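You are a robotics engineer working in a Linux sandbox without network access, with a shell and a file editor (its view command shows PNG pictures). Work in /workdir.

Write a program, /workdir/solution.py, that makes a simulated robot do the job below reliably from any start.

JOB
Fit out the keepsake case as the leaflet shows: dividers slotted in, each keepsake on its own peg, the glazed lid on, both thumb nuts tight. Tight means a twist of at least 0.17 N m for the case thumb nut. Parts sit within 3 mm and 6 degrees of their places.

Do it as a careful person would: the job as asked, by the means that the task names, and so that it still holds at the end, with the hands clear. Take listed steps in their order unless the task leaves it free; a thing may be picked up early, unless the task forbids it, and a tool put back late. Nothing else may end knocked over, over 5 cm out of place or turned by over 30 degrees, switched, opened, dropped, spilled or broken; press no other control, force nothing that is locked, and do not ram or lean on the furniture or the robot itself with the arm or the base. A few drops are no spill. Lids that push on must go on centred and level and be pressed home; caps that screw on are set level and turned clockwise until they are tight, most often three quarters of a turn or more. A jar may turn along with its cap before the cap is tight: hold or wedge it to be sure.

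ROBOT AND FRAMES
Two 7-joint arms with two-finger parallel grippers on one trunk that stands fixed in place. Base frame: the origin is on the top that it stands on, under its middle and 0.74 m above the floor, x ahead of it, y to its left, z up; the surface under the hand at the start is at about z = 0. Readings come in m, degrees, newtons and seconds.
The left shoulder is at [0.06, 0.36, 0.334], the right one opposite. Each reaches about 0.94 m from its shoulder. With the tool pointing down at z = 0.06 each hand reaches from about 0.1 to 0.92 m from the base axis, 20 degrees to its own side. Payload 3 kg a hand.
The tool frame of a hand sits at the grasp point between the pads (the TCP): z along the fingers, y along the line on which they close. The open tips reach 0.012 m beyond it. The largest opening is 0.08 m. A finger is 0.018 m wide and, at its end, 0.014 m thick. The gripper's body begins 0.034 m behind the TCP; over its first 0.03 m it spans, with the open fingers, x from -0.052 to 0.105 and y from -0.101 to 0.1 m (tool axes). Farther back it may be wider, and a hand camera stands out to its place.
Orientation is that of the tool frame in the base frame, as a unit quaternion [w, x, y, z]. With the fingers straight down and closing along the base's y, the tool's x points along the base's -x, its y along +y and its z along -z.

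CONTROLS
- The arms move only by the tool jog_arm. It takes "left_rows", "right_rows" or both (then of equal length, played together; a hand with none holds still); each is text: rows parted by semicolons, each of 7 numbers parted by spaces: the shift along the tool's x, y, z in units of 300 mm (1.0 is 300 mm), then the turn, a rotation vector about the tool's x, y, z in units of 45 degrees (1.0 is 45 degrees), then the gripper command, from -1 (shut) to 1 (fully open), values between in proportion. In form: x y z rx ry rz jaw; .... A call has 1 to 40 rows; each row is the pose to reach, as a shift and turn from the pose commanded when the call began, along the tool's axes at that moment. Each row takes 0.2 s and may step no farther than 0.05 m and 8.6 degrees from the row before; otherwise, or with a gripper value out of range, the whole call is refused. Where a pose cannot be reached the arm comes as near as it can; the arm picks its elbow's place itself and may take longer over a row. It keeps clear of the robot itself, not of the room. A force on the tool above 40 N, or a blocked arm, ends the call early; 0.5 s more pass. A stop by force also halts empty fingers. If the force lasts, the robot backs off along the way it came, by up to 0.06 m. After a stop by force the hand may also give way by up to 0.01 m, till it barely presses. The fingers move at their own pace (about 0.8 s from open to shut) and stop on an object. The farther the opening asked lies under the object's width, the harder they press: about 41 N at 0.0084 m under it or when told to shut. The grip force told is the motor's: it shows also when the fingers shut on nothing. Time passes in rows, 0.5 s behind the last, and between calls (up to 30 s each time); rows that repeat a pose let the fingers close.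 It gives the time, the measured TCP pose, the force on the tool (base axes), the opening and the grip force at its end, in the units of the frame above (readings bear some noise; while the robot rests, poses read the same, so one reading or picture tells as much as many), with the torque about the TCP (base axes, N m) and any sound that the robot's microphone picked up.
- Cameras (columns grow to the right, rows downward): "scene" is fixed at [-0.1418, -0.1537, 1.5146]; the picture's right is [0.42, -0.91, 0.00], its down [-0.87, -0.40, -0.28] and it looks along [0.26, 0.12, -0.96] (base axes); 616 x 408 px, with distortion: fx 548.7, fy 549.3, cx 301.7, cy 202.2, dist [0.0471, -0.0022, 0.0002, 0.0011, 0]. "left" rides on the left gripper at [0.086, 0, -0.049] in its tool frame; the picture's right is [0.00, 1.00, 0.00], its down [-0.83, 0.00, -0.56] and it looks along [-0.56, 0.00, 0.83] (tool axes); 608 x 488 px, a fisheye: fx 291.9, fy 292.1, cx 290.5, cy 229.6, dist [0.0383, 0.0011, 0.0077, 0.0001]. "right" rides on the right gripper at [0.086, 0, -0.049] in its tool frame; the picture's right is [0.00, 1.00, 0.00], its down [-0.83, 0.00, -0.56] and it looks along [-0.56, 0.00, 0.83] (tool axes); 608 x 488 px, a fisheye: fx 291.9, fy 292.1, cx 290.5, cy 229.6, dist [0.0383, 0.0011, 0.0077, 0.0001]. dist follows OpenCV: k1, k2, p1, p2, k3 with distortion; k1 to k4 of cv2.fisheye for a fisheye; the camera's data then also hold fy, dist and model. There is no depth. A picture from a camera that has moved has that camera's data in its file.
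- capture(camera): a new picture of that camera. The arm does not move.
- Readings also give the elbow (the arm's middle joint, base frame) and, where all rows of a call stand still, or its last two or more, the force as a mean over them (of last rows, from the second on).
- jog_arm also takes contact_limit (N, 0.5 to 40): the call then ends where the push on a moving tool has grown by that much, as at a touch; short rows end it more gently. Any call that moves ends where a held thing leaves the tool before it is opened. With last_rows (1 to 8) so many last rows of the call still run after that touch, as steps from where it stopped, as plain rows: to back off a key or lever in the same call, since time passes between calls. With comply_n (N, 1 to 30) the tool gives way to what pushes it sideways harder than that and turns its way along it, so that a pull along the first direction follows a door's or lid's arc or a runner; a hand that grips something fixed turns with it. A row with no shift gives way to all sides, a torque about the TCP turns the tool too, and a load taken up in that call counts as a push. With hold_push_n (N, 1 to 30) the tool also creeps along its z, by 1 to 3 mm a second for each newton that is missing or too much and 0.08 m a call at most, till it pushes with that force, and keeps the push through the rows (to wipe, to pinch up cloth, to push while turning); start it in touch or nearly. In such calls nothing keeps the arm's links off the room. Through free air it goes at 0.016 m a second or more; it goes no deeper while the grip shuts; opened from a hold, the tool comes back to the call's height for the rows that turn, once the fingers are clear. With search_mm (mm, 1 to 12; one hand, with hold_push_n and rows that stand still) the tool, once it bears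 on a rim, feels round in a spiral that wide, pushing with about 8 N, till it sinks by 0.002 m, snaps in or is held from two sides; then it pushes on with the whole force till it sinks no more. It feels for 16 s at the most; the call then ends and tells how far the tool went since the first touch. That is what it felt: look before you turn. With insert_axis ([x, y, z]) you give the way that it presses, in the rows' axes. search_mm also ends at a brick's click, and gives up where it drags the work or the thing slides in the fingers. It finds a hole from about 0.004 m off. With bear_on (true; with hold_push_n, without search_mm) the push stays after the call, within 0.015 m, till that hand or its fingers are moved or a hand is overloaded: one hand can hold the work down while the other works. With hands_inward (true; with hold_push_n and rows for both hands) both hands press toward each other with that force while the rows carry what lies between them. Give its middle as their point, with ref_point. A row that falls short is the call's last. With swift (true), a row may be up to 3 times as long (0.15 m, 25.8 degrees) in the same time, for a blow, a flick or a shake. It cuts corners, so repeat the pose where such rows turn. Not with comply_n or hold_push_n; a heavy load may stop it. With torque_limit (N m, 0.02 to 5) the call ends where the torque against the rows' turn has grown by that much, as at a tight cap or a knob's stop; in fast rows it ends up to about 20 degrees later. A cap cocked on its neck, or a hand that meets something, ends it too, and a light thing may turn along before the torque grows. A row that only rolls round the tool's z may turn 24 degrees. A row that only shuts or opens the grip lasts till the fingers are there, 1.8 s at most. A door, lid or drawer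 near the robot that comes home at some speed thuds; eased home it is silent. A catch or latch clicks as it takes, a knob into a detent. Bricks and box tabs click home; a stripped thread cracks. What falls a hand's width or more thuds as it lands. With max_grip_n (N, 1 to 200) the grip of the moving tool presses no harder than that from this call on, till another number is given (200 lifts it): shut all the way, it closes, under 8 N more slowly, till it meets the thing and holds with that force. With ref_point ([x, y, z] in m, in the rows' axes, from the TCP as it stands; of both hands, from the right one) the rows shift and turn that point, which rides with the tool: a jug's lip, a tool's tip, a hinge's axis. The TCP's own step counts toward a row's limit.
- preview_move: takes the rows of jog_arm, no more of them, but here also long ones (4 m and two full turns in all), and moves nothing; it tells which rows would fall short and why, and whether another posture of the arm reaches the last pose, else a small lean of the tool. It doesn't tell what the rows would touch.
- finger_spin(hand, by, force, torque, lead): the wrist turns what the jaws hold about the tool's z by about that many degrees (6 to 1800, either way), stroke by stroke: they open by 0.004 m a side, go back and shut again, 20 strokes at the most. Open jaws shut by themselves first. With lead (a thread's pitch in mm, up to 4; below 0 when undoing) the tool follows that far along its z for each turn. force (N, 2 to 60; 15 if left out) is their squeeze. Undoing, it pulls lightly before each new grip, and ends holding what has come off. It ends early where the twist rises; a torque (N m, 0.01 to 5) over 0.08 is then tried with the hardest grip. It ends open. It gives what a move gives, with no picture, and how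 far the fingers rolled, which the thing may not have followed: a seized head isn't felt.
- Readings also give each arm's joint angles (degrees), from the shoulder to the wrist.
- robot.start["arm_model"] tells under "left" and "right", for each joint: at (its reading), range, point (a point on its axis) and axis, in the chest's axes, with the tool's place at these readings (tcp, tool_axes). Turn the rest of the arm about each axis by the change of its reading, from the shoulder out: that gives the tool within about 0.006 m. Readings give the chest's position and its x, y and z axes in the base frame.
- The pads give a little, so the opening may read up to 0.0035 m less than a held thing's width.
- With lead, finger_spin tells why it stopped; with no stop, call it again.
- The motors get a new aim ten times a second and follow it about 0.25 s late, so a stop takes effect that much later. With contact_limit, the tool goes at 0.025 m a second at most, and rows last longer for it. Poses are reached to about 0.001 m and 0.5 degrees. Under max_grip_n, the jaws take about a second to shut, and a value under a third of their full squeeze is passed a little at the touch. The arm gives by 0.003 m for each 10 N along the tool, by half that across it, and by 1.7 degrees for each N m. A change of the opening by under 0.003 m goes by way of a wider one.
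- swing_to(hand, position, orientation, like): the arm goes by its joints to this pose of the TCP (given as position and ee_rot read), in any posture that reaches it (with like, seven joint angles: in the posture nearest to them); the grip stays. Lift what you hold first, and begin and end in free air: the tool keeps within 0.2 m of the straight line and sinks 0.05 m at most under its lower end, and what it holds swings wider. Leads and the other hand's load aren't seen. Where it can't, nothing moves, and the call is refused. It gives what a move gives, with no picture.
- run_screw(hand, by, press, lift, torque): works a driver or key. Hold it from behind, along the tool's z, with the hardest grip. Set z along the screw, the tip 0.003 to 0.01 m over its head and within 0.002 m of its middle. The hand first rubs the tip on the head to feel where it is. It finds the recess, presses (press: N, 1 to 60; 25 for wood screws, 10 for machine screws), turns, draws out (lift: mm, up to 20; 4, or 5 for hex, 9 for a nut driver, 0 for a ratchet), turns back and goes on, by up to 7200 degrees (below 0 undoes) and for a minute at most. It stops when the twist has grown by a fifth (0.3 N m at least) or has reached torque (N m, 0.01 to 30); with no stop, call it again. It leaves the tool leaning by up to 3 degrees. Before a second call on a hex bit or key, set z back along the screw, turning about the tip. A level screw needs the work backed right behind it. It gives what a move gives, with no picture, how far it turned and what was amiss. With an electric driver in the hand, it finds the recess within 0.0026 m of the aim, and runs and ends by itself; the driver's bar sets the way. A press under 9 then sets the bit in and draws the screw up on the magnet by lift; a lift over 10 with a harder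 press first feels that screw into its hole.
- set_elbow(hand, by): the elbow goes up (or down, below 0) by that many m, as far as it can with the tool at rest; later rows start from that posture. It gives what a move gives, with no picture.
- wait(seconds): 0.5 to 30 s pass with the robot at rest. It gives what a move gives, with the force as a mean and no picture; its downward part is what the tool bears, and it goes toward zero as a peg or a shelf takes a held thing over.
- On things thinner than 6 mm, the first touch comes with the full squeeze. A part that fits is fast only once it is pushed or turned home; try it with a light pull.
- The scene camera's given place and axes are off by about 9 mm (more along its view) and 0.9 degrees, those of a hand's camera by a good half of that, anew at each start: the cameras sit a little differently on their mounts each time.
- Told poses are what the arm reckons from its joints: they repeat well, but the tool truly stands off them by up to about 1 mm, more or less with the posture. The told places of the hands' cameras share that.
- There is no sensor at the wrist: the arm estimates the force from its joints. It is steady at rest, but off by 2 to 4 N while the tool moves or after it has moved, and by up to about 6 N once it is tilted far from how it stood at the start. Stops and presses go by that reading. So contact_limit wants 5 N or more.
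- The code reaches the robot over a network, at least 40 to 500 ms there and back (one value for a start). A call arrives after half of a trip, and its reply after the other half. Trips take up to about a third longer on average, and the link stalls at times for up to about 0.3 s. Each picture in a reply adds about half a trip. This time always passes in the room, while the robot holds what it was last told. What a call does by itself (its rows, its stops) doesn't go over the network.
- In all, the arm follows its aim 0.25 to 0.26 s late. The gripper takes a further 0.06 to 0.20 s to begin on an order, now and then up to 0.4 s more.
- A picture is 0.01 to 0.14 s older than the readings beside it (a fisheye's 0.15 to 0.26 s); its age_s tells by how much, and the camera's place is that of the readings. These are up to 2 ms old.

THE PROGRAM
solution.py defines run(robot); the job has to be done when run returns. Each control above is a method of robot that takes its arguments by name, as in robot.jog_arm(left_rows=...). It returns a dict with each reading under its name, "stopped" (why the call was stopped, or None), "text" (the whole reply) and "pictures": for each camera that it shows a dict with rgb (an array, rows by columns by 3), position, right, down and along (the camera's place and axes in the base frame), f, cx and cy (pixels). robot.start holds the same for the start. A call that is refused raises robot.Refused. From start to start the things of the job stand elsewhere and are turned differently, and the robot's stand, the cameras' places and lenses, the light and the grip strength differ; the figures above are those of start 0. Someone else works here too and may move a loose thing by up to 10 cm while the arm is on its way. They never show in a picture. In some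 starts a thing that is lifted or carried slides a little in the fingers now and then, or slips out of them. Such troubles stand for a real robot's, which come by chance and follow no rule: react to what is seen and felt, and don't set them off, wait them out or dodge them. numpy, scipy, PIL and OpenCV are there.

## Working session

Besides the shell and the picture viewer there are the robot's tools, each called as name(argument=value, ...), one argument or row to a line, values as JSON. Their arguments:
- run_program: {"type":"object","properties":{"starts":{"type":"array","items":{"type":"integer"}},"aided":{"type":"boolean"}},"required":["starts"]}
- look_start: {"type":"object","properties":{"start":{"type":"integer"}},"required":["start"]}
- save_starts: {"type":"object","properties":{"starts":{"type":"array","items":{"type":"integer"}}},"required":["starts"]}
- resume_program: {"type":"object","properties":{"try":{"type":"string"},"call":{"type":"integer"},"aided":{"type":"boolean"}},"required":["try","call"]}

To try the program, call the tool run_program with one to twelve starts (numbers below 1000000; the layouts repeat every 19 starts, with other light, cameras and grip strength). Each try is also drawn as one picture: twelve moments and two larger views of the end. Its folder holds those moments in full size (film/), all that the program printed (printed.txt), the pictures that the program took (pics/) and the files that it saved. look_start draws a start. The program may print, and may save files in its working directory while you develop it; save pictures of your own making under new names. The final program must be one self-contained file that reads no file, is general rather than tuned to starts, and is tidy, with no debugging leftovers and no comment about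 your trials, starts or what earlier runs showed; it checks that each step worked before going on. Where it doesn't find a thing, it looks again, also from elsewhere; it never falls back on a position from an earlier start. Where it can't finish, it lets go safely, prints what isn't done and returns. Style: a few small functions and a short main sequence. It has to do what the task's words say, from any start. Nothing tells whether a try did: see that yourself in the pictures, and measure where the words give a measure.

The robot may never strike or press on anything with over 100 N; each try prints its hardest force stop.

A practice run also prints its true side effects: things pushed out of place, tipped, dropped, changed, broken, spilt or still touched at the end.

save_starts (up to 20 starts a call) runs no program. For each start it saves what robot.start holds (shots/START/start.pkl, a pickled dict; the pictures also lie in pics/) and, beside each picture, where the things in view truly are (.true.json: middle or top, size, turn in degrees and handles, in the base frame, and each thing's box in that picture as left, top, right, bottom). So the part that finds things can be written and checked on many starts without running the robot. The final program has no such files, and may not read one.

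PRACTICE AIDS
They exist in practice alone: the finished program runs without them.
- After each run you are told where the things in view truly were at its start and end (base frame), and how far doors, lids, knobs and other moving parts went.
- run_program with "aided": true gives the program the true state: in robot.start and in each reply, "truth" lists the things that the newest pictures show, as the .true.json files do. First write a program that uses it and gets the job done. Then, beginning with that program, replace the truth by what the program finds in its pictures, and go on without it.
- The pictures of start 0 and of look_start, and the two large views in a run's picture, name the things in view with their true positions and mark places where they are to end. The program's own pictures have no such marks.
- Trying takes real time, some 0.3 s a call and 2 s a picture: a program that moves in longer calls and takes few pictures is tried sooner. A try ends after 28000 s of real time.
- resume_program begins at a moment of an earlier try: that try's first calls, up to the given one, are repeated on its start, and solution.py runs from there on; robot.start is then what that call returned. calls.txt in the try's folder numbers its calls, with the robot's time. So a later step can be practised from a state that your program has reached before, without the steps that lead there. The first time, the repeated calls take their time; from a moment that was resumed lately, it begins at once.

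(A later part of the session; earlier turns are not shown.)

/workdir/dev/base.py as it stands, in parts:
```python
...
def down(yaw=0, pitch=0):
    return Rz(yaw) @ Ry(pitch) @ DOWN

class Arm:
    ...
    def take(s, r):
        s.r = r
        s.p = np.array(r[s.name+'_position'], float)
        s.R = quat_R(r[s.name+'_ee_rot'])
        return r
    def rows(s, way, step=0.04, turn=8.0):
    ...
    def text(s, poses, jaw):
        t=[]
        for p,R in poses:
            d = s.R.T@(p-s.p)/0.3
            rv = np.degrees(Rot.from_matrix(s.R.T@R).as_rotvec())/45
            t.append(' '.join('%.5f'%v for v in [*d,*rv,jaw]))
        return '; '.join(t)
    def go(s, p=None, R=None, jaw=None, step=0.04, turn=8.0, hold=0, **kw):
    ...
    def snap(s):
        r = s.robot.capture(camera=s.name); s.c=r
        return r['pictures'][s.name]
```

View /tmp/a.png

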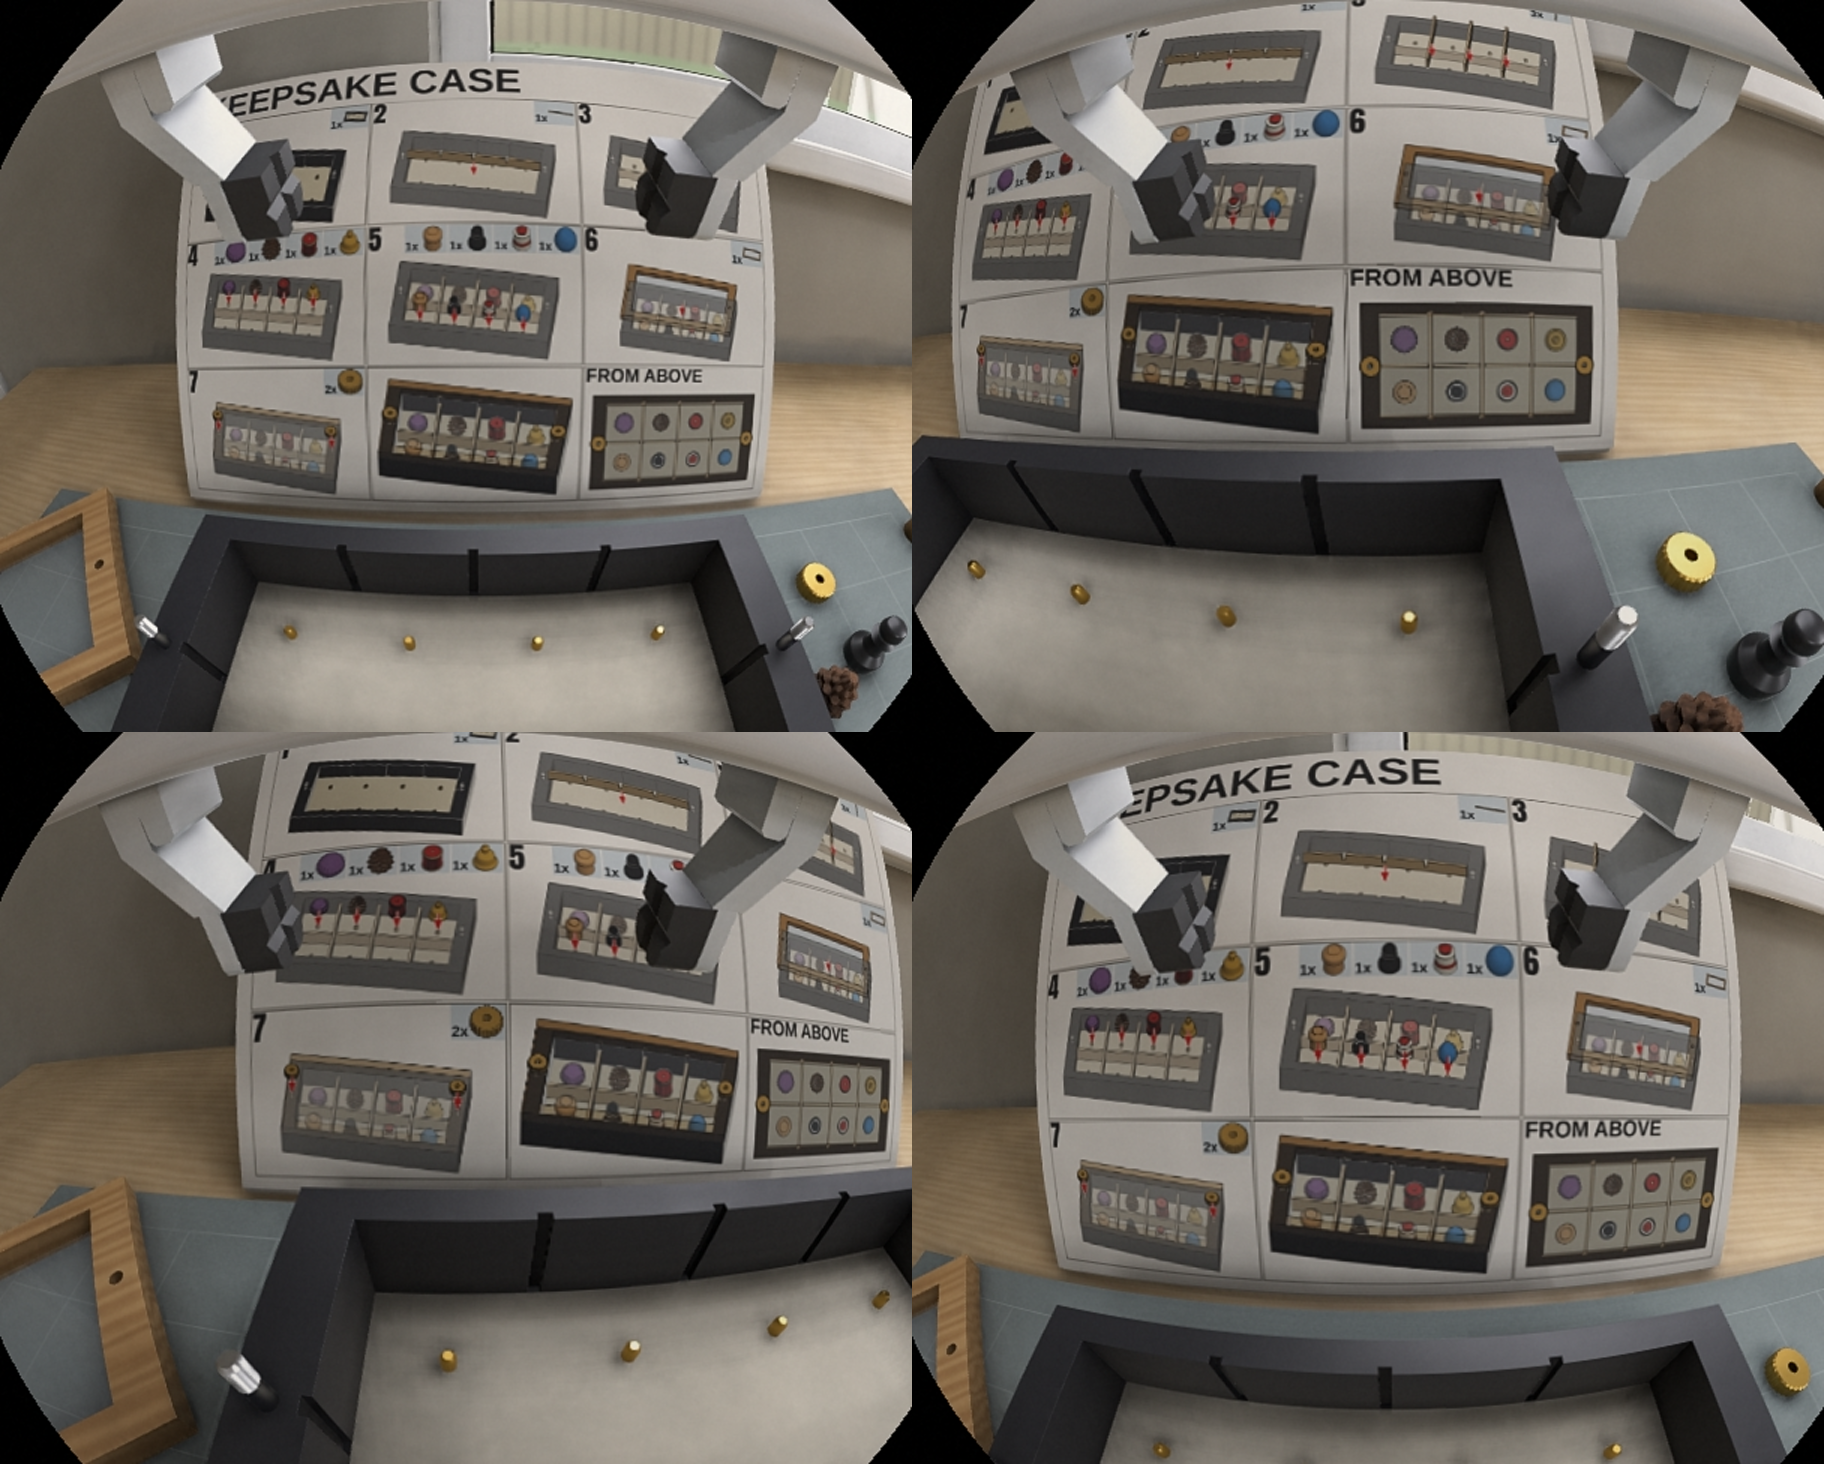

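View /tmp/b.png

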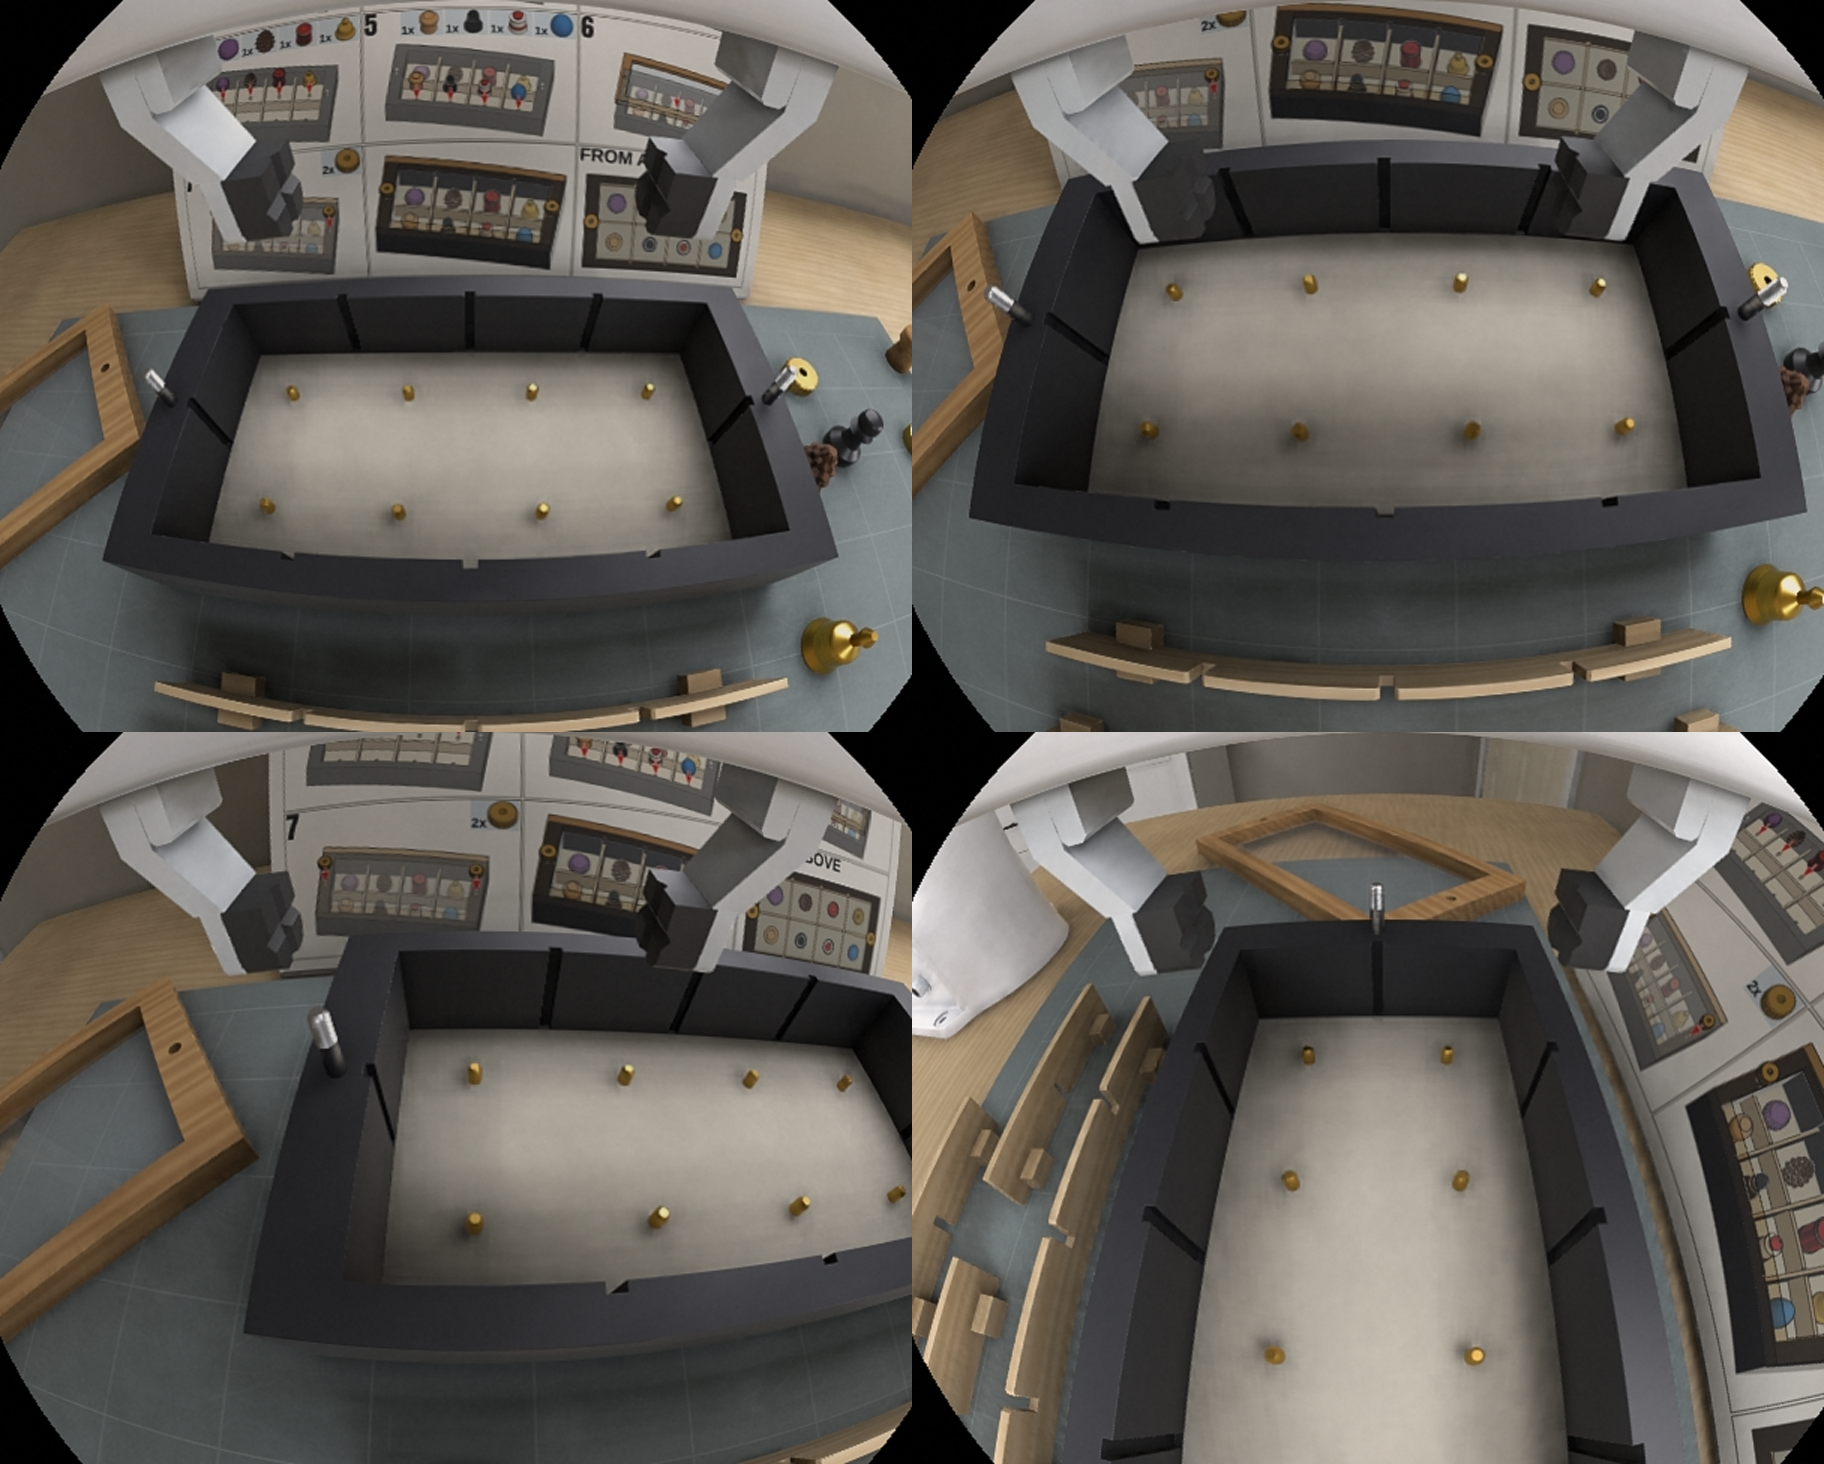

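View /tmp/c.png

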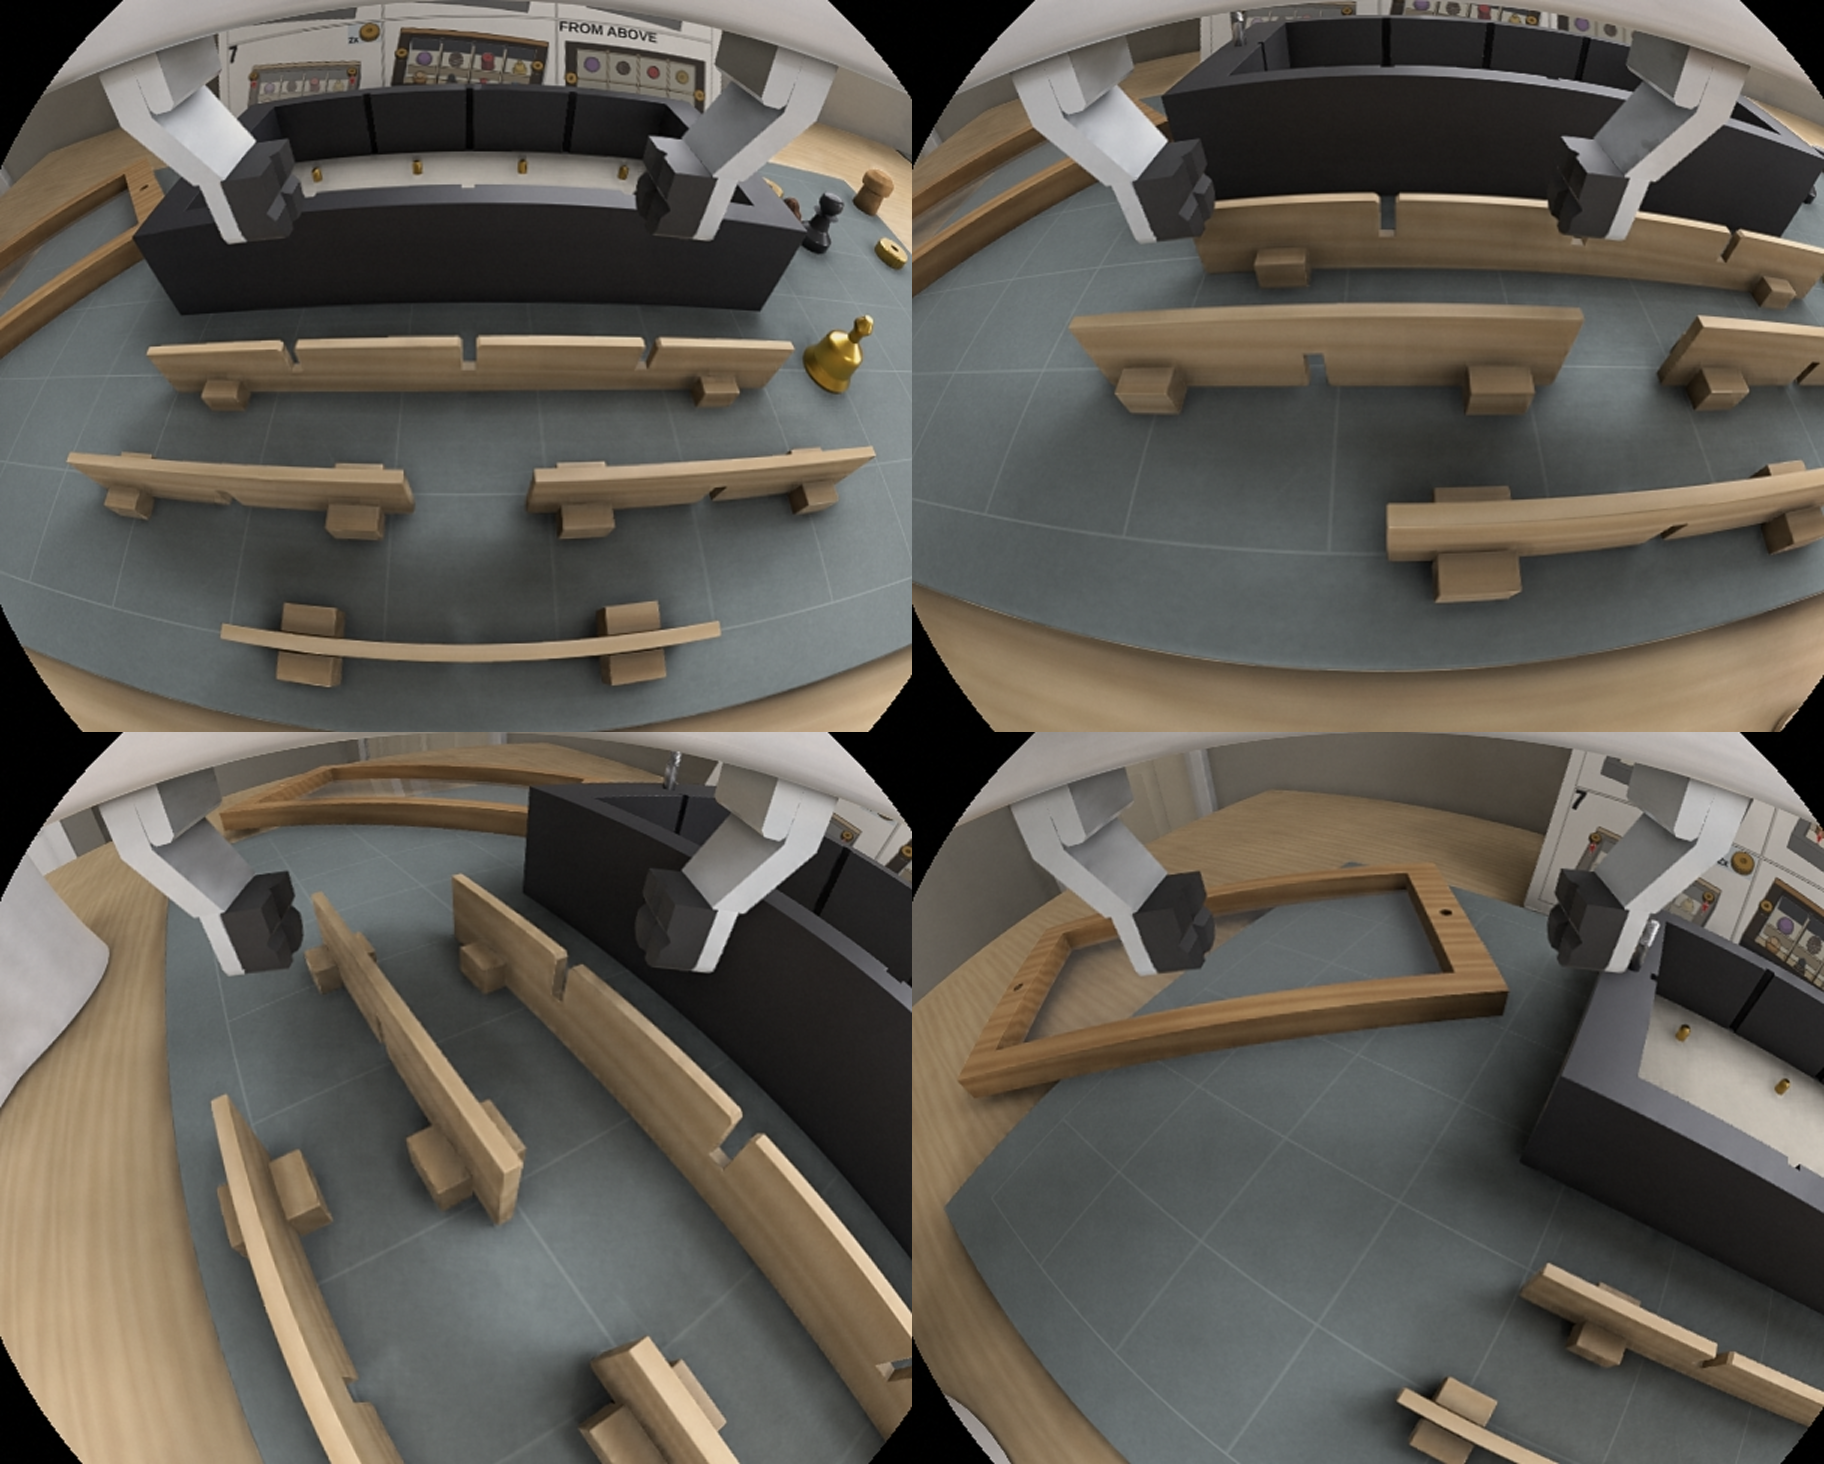

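View /tmp/d.png

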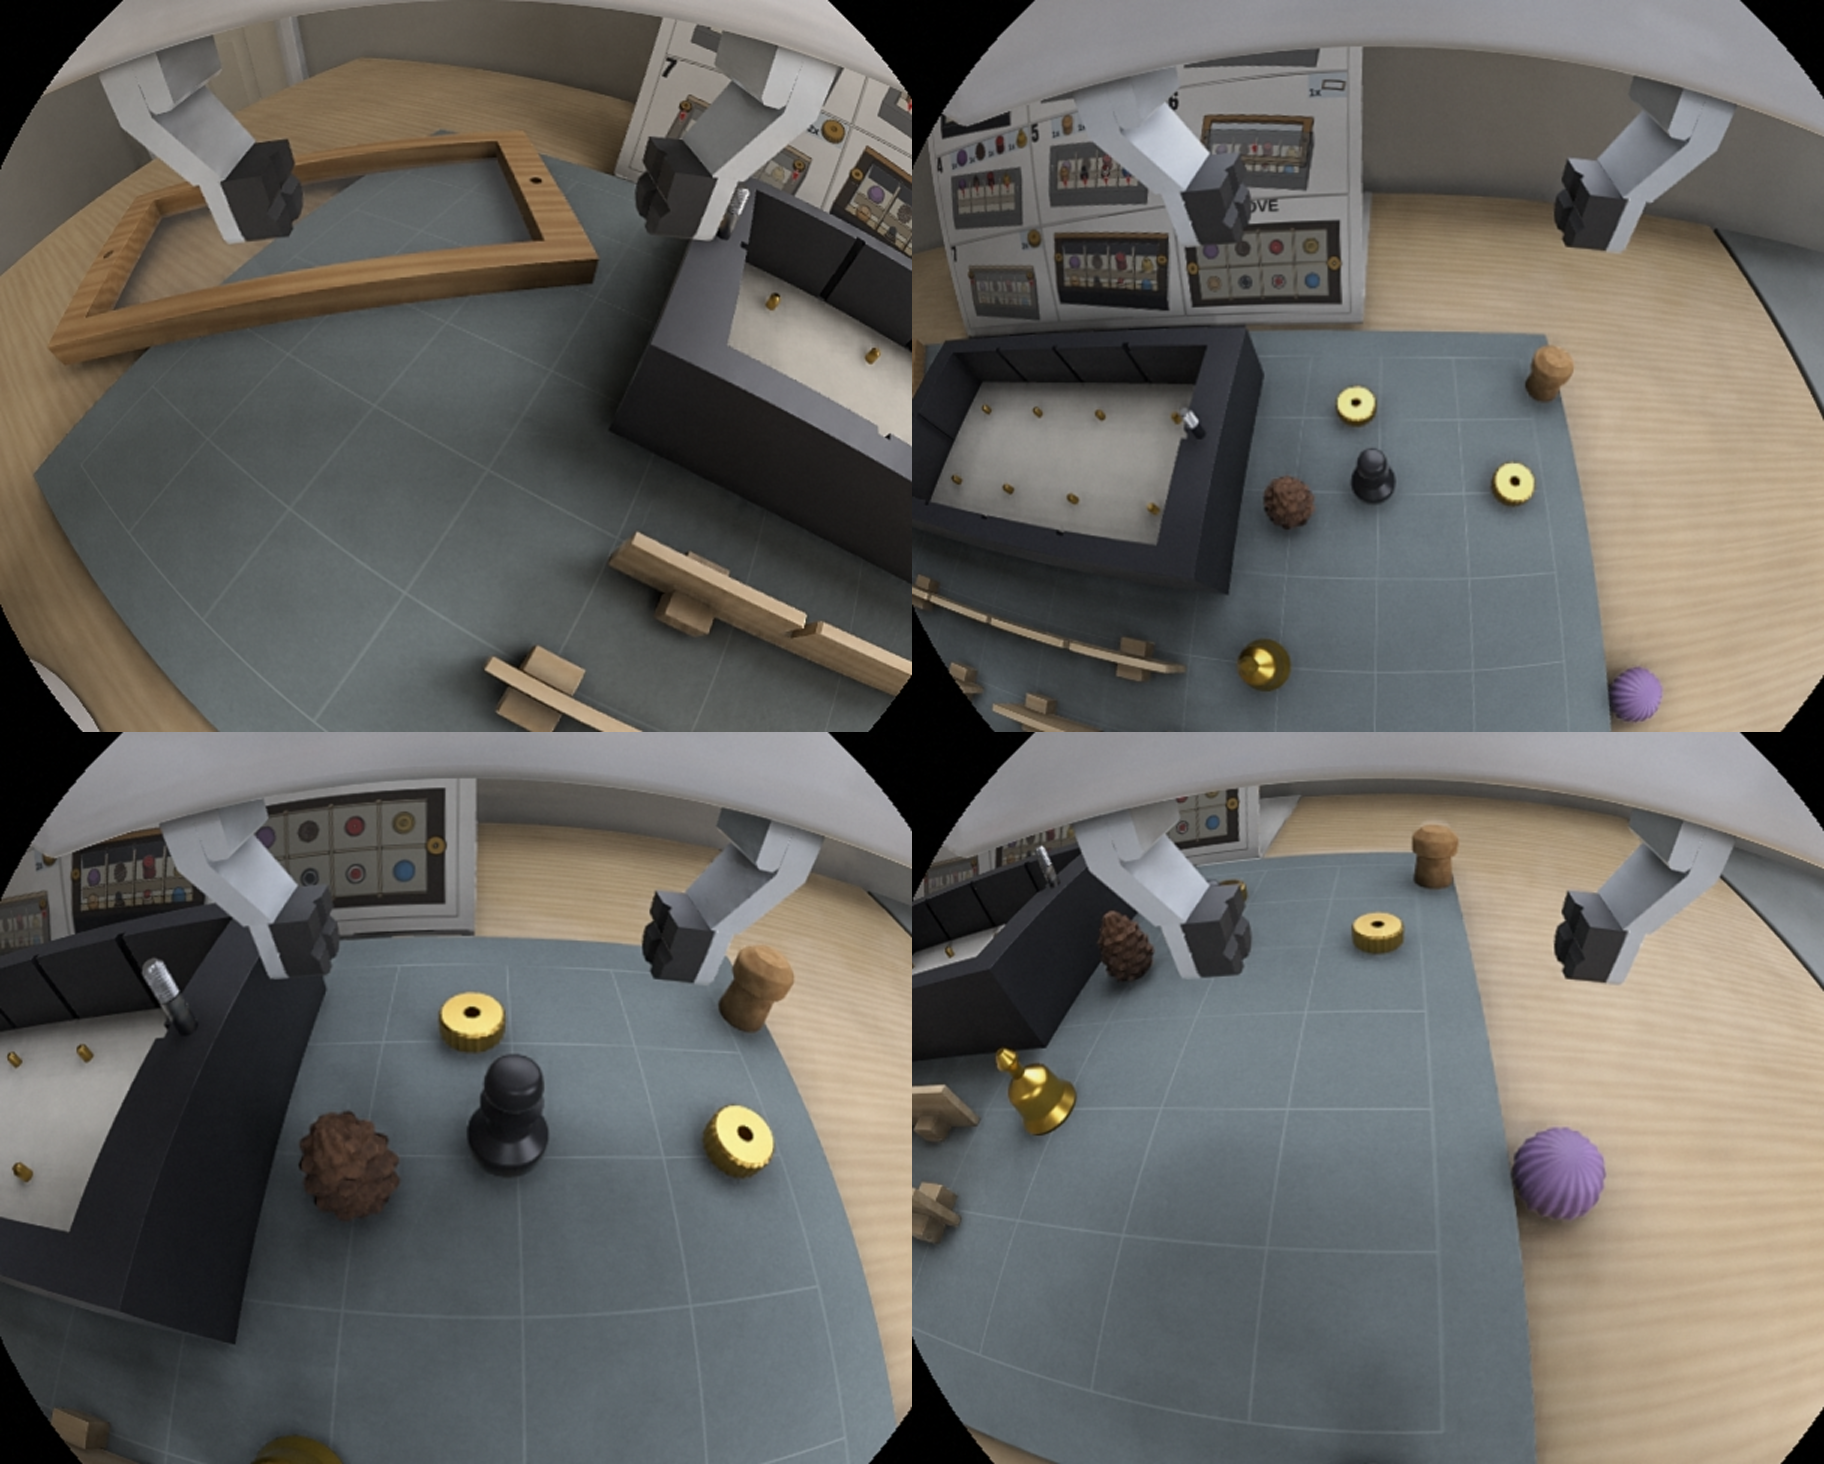

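View /workdir/runs/003_start0/film.png

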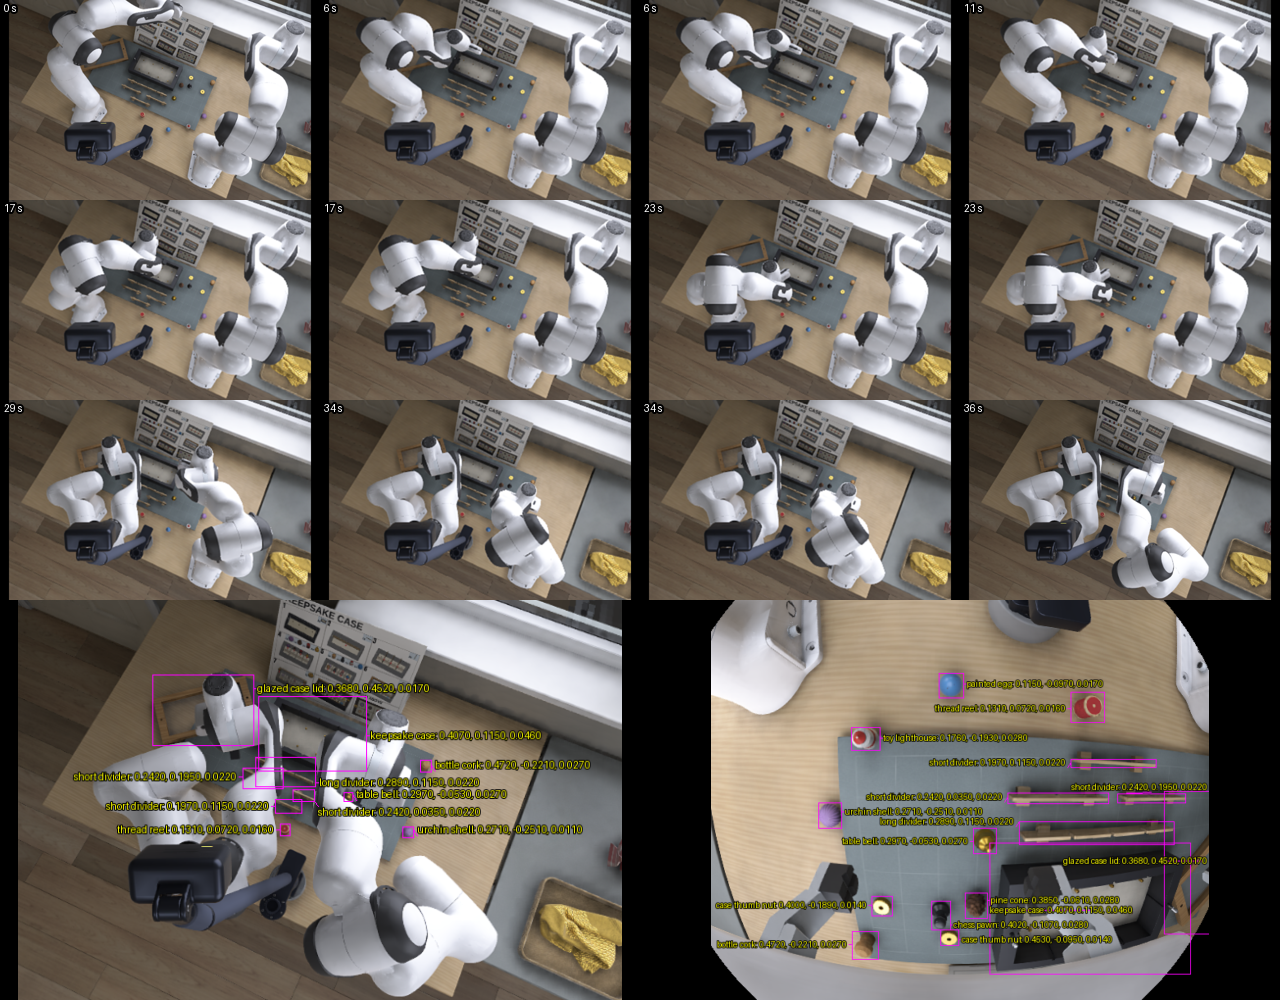

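```bash
cd /workdir; python3 -c "
import pickle,numpy as np,sys
sys.path.insert(0,'dev')
from base import *
np.set_printoptions(precision=4,suppress=True,linewidth=200)
for s in range(0,19,2):
    d=pickle.load(open(f'shots/{s}/start.pkl','rb'))
    for h in ('left','right'):
        m=d['arm_model'][h]; R=np.array(m['tool_axes']).T; p=np.array(m['tcp'])+d['chest position']
        c=d['pictures'][h]
        print(s,h[0],R.T@(c['position']-p), R.T@c['along'],R.T@c['right'], d[h+'_position']-p, c['f'],c['cx'],c['cy'],c['dist'])
"
cat > dev/e2.py <<'EOF'
def run(robot):
    np.set_printoptions(precision=4,suppress=True,linewidth=200)
    L=Arm(robot,'left'); R=Arm(robot,'right')
    shots={}
    def sh(a,n):
        r0=a.r
        a.take(robot.wait(seconds=0.5)); r1=a.r
        shots[n]=a.snap(); shots[n]['tcp']=(a.p,a.R); shots[n]['r0']={k:v for k,v in r0.items() if k!='pictures'}; shots[n]['r1']={k:v for k,v in r1.items() if k!='pictures'}
        shots[n]['hand']=a.name
    def pv(a,p,Rr):
        r=robot.preview_move(**{a.name+'_rows':a.text(a.rows([(np.array(p),Rr)],0.05,8.5),1)})
        print('PREVIEW',p,{k:v for k,v in r.items() if k!='text'}, r['text'])
    for a in (L,R):
        n=a.name[0]
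        a.go([0.42,0.115,0.30],down(0))
        for i,(p,yaw,pit) in enumerate([([0.45,0.115,0.2],0,15),([0.42,0.115,0.11],0,10),([0.41,0.2,0.11],0,0),([0.41,0.03,0.11],0,0),([0.41,0.16,0.12],80,0),([0.41,0.07,0.12],-90,0),([0.41,0.115,0.2],-90,15),([0.41,0.115,0.2],80,15)]):
            a.go(p,down(yaw,pit)); sh(a,n+'case%d'%i)
        if a is L:
            a.go([0.42,0.115,0.2],down(0,0))
            pv(a,[0.37,0.45,0.16],down(0))
            pv(a,[0.31,0.33,0.1],down(30))
            pv(a,[0.06,0.07,0.03],down(0))
            pv(a,[0.06,0.07,0.03],down(-90))
            pv(a,[0.3,-0.45,0.03],down(-60))
            a.go([0.45,0.45,0.25],down(0,20)); sh(a,'lid0')
            a.go([0.45,0.40,0.10],down(0,10)); sh(a,'lid1')
            a.go([0.42,0.45,0.07],down(-50,0)); sh(a,'lid2')
            a.go([0.40,0.45,0.07],down(-140,0)); sh(a,'lid3')
            a.go([0.40,0.5,0.12],down(-140,10)); sh(a,'lid4')
            a.go([0.45,0.5,0.3],down(0,0))
            a.go(jaw=-1,hold=6); sh(a,'shut')
            a.go(jaw=0,hold=6); sh(a,'half')
    a=R
    a.go([0.3,-0.05,0.3],down(0,30)); sh(a,'mast0')
    a.go([0.25,-0.05,0.25],down(0,35)); sh(a,'mast1')
    a.go([0.25,-0.1,0.25],down(90,0));
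    a.go([0.25,-0.05,0.2],down(150,0)); sh(a,'mast2')
    print(a.r['text'])
    pickle.dump(shots,open('shots.pkl','wb'))
EOF
cat dev/base.py dev/e2.py > solution.py
```

```text
0 l [ 0.0865 -0.     -0.0491] [-0.5622 -0.0006  0.827 ] [-0.0025  1.     -0.001 ] [ 0.0001  0.0002 -0.0001] 291.9 290.5 229.6 [0.0383 0.0011 0.0077 0.0001]
0 r [ 0.0857 -0.0005 -0.0491] [-0.5619 -0.0005  0.8273] [-0.0024  1.     -0.001 ] [0.0002 0.0001 0.0001] 291.9 290.5 229.6 [0.0383 0.0011 0.0077 0.0001]
2 l [ 0.0867  0.     -0.0496] [-0.5611 -0.0003  0.8278] [0.0002 1.     0.0005] [0.     0.0001 0.0004] 291.9 290.5 229.6 [0.0383 0.0011 0.0077 0.0001]
2 r [ 0.0862 -0.0002 -0.0491] [-0.5611  0.0001  0.8277] [0.0005 1.     0.0003] [0.     0.0001 0.0002] 291.9 290.5 229.6 [0.0383 0.0011 0.0077 0.0001]
4 l [ 0.0855  0.0001 -0.0491] [-0.5623  0.0006  0.827 ] [ 0.001   1.     -0.0001] [-0.0002  0.0005  0.    ] 291.9 290.5 229.6 [0.0383 0.0011 0.0077 0.0001]
4 r [ 0.0856  0.0005 -0.0491] [-0.5625  0.0008  0.8268] [ 0.0009  1.     -0.0003] [0.0002 0.0003 0.0003] 291.9 290.5 229.6 [0.0383 0.0011 0.0077 0.0001]
6 l [ 0.0852  0.0001 -0.049 ] [-0.5635 -0.0004  0.8261] [0.0019 1.     0.0017] [-0.      0.0002 -0.0003] 291.9 290.5 229.6 [0.0383 0.0011 0.0077 0.0001]
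6 r [ 0.0856  0.0003 -0.0489] [-0.5635 -0.0003  0.8262] [0.0016 1.     0.0015] [0.0001 0.0001 0.    ] 291.9 290.5 229.6 [0.0383 0.0011 0.0077 0.0001]
8 l [ 0.0864  0.     -0.0493] [-0.563  -0.0003  0.8264] [-0.0005  1.     -0.    ] [0.0002 0.0002 0.0002] 291.9 290.5 229.6 [0.0383 0.0011 0.0077 0.0001]
8 r [ 0.0858 -0.0002 -0.0492] [-0.5631 -0.      0.8264] [-0.0001  1.     -0.    ] [0.0003 0.0003 0.    ] 291.9 290.5 229.6 [0.0383 0.0011 0.0077 0.0001]
10 l [ 0.0866  0.0011 -0.049 ] [-0.5626 -0.0003  0.8267] [-0.0002  1.      0.0002] [-0.0001  0.0003  0.0002] 291.9 290.5 229.6 [0.0383 0.0011 0.0077 0.0001]
10 r [ 0.0862  0.0003 -0.0493] [-0.5626 -0.0003  0.8267] [-0.0002  1.      0.0002] [0.     0.0005 0.    ] 291.9 290.5 229.6 [0.0383 0.0011 0.0077 0.0001]
12 l [ 0.0864  0.0004 -0.0492] [-0.561   0.0014  0.8278] [ 0.0014  1.     -0.0007] [ 0.      0.     -0.0001] 291.9 290.5 229.6 [0.0383 0.0011 0.0077 0.0001]
12 r [ 0.0856 -0.0003 -0.0482] [-0.561   0.0017  0.8278] [ 0.0014  1.     -0.0009] [ 0.     -0.0003 -0.0001] 291.9 290.5 229.6 [0.0383 0.0011 0.0077 0.0001]
14 l [ 0.0858  0.0006 -0.0491] [-0.5613  0.0016  0.8276] [ 0.0013  1.     -0.0011] [0.0001 0.0002 0.    ] 291.9 290.5 229.6 [0.0383 0.0011 0.0077 0.0001]
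14 r [ 0.086   0.0003 -0.0488] [-0.5612  0.0017  0.8277] [ 0.0011  1.     -0.0013] [ 0.0002  0.0001 -0.0001] 291.9 290.5 229.6 [0.0383 0.0011 0.0077 0.0001]
16 l [ 0.0853 -0.0001 -0.0492] [-0.5627  0.0013  0.8266] [ 0.001   1.     -0.0008] [0.0001 0.0001 0.0004] 291.9 290.5 229.6 [0.0383 0.0011 0.0077 0.0001]
16 r [ 0.0859  0.0002 -0.0492] [-0.5628  0.0012  0.8266] [ 0.0009  1.     -0.0007] [0.     0.0001 0.0001] 291.9 290.5 229.6 [0.0383 0.0011 0.0077 0.0001]
18 l [ 0.0856  0.0003 -0.0491] [-0.5631  0.0025  0.8264] [ 0.0013  1.     -0.0022] [0.0002 0.0002 0.    ] 291.9 290.5 229.6 [0.0383 0.0011 0.0077 0.0001]
18 r [ 0.0857  0.0003 -0.0492] [-0.5631  0.0023  0.8264] [ 0.0011  1.     -0.002 ] [0.0001 0.0003 0.0001] 291.9 290.5 229.6 [0.0383 0.0011 0.0077 0.0001]
```

run_program(
  starts=[0],
)

```text
start 0: the program ran to its end; ended at 108 s after 88 calls; force stops 0; side effects: none; picture: runs/004_start0/film.png
truly, at the start (base frame, m): keepsake case middle [0.407, 0.115, 0.046], turned -90.0 degrees; long divider middle [0.289, 0.115, 0.022], turned -90.0 degrees; short divider middle [0.242, 0.195, 0.022], turned -90.0 degrees; short divider middle [0.242, 0.035, 0.022], turned -90.0 degrees; short divider middle [0.197, 0.115, 0.022], turned -90.0 degrees; urchin shell middle [0.271, -0.251, 0.011], turned 7.0 degrees; pine cone middle [0.385, -0.061, 0.028], turned -73.0 degrees; thread reel middle [0.131, 0.072, 0.016], turned 82.0 degrees; table bell middle [0.297, -0.053, 0.027], turned -177.0 degrees; bottle cork middle [0.472, -0.221, 0.027], turned -78.0 degrees; chess pawn middle [0.402, -0.107, 0.028], turned -66.0 degrees; toy lighthouse middle [0.176, -0.193, 0.028], turned -145.0 degrees; painted egg middle [0.115, -0.097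, 0.017], turned 172.0 degrees; glazed case lid middle [0.368, 0.452, 0.017], turned -50.0 degrees; case thumb nut middle [0.453, -0.095, 0.014], turned 23.0 degrees; case thumb nut middle [0.4, -0.189, 0.014], turned -60.0 degrees
truly, at the end (base frame, m): keepsake case middle [0.407, 0.115, 0.046], turned -90.0 degrees; long divider middle [0.289, 0.115, 0.022], turned -90.0 degrees; short divider middle [0.242, 0.195, 0.022], turned -90.0 degrees; short divider middle [0.242, 0.035, 0.022], turned -90.0 degrees; short divider middle [0.197, 0.115, 0.022], turned -90.0 degrees; urchin shell middle [0.271, -0.251, 0.011], turned 7.0 degrees; pine cone middle [0.385, -0.061, 0.028], turned -73.0 degrees; thread reel middle [0.131, 0.072, 0.016], turned 82.0 degrees; table bell middle [0.297, -0.053, 0.027], turned -177.0 degrees; bottle cork middle [0.472, -0.221, 0.027], turned -78.0 degrees; chess pawn middle [0.402, -0.107, 0.028], turned -66.0 degrees; toy lighthouse middle [0.176, -0.193, 0.028], turned -145.0 degrees; painted egg middle [0.115, -0.097, 0.017], turned 172.0 degrees; glazed case lid middle [0.368, 0.452, 0.017], turned -50.0 degrees; case thumb nut middle [0.453, -0.095, 0.014], turned 23.0 degrees; case thumb nut middle [0.4, -0.189, 0.014], turned -60.0 degrees
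PREVIEW [0.37, 0.45, 0.16] {'stopped': None, 'every row is in reach': '', 'pictures': {}} every row is in reach
PREVIEW [0.31, 0.33, 0.1] {'stopped': None, 'left hand would fall short': "row 6 (row 6: the arm would meet the robot's body; short by 0.014 m and 2.0 degrees; another posture of the arm reaches the last pose)", 'pictures': {}} left hand would fall short: row 6 (row 6: the arm would meet the robot's body; short by 0.014 m and 2.0 degrees; another posture of the arm reaches the last pose)
PREVIEW [0.06, 0.07, 0.03] {'stopped': None, 'left hand would fall short': "row 9 (row 9: the arm would meet the robot's body; short by 0.005 m and 0.0 degrees; no clear posture reaches the last pose from here)", 'pictures': {}} left hand would fall short: row 9 (row 9: the arm would meet the robot's body; short by 0.005 m and 0.0 degrees; no clear posture reaches the last pose from here)
PREVIEW [0.06, 0.07, 0.03] {'stopped': None, 'every row is in reach': '', 'pictures': {}} every row is in reach
PREVIEW [0.3, -0.45, 0.03] {'stopped': None, 'left hand would fall short': 'row 12, 13 (row 12: the arm is stretched; short by 0.005 m and 0.0 degrees; no clear posture reaches the last pose from here)', 'pictures': {}} left hand would fall short: row 12, 13 (row 12: the arm is stretched; short by 0.005 m and 0.0 degrees; no clear posture reaches the last pose from here)
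time_s: 108.1
left_position: [0.4494, 0.5, 0.2996]
left_ee_rot: [0.003, -0.004, 1.0, 0.001]
left_contact_force: [-1.2, -1.2, 0.8]
left_mean force: [-1.23, -1.2, 0.65]
left_wrist_torque: [0.3, -0.07, -0.09]
left_opening: 0.04
left_grip_force: 0.1
left_joint angles: [-39.6, -22.4, 19.2, 146.0, 8.8, 55.2, -26.3]
left_elbow: [0.0399, 0.3081, 0.6561]
right_position: [0.2505, -0.0504, 0.1996]
right_ee_rot: [0.002, 0.965, -0.264, 0.002]
right_contact_force: [-0.8, -0.7, 0.7]
right_mean force: [-0.83, -0.68, 0.85]
right_wrist_torque: [0.12, -0.12, 0.02]
right_opening: 0.0799
right_grip_force: 0.1
right_joint angles: [99.9, -25.4, -45.6, 159.9, -27.6, 42.2, -70.9]
right_elbow: [0.1319, -0.432, 0.6439]
chest position: [-0.0001, -0.0001, 0.334]
chest axes: [[1.0, 0.0, 0.0], [0.0, 1.0, 0.0], [0.0, 0.0, 1.0]]
```

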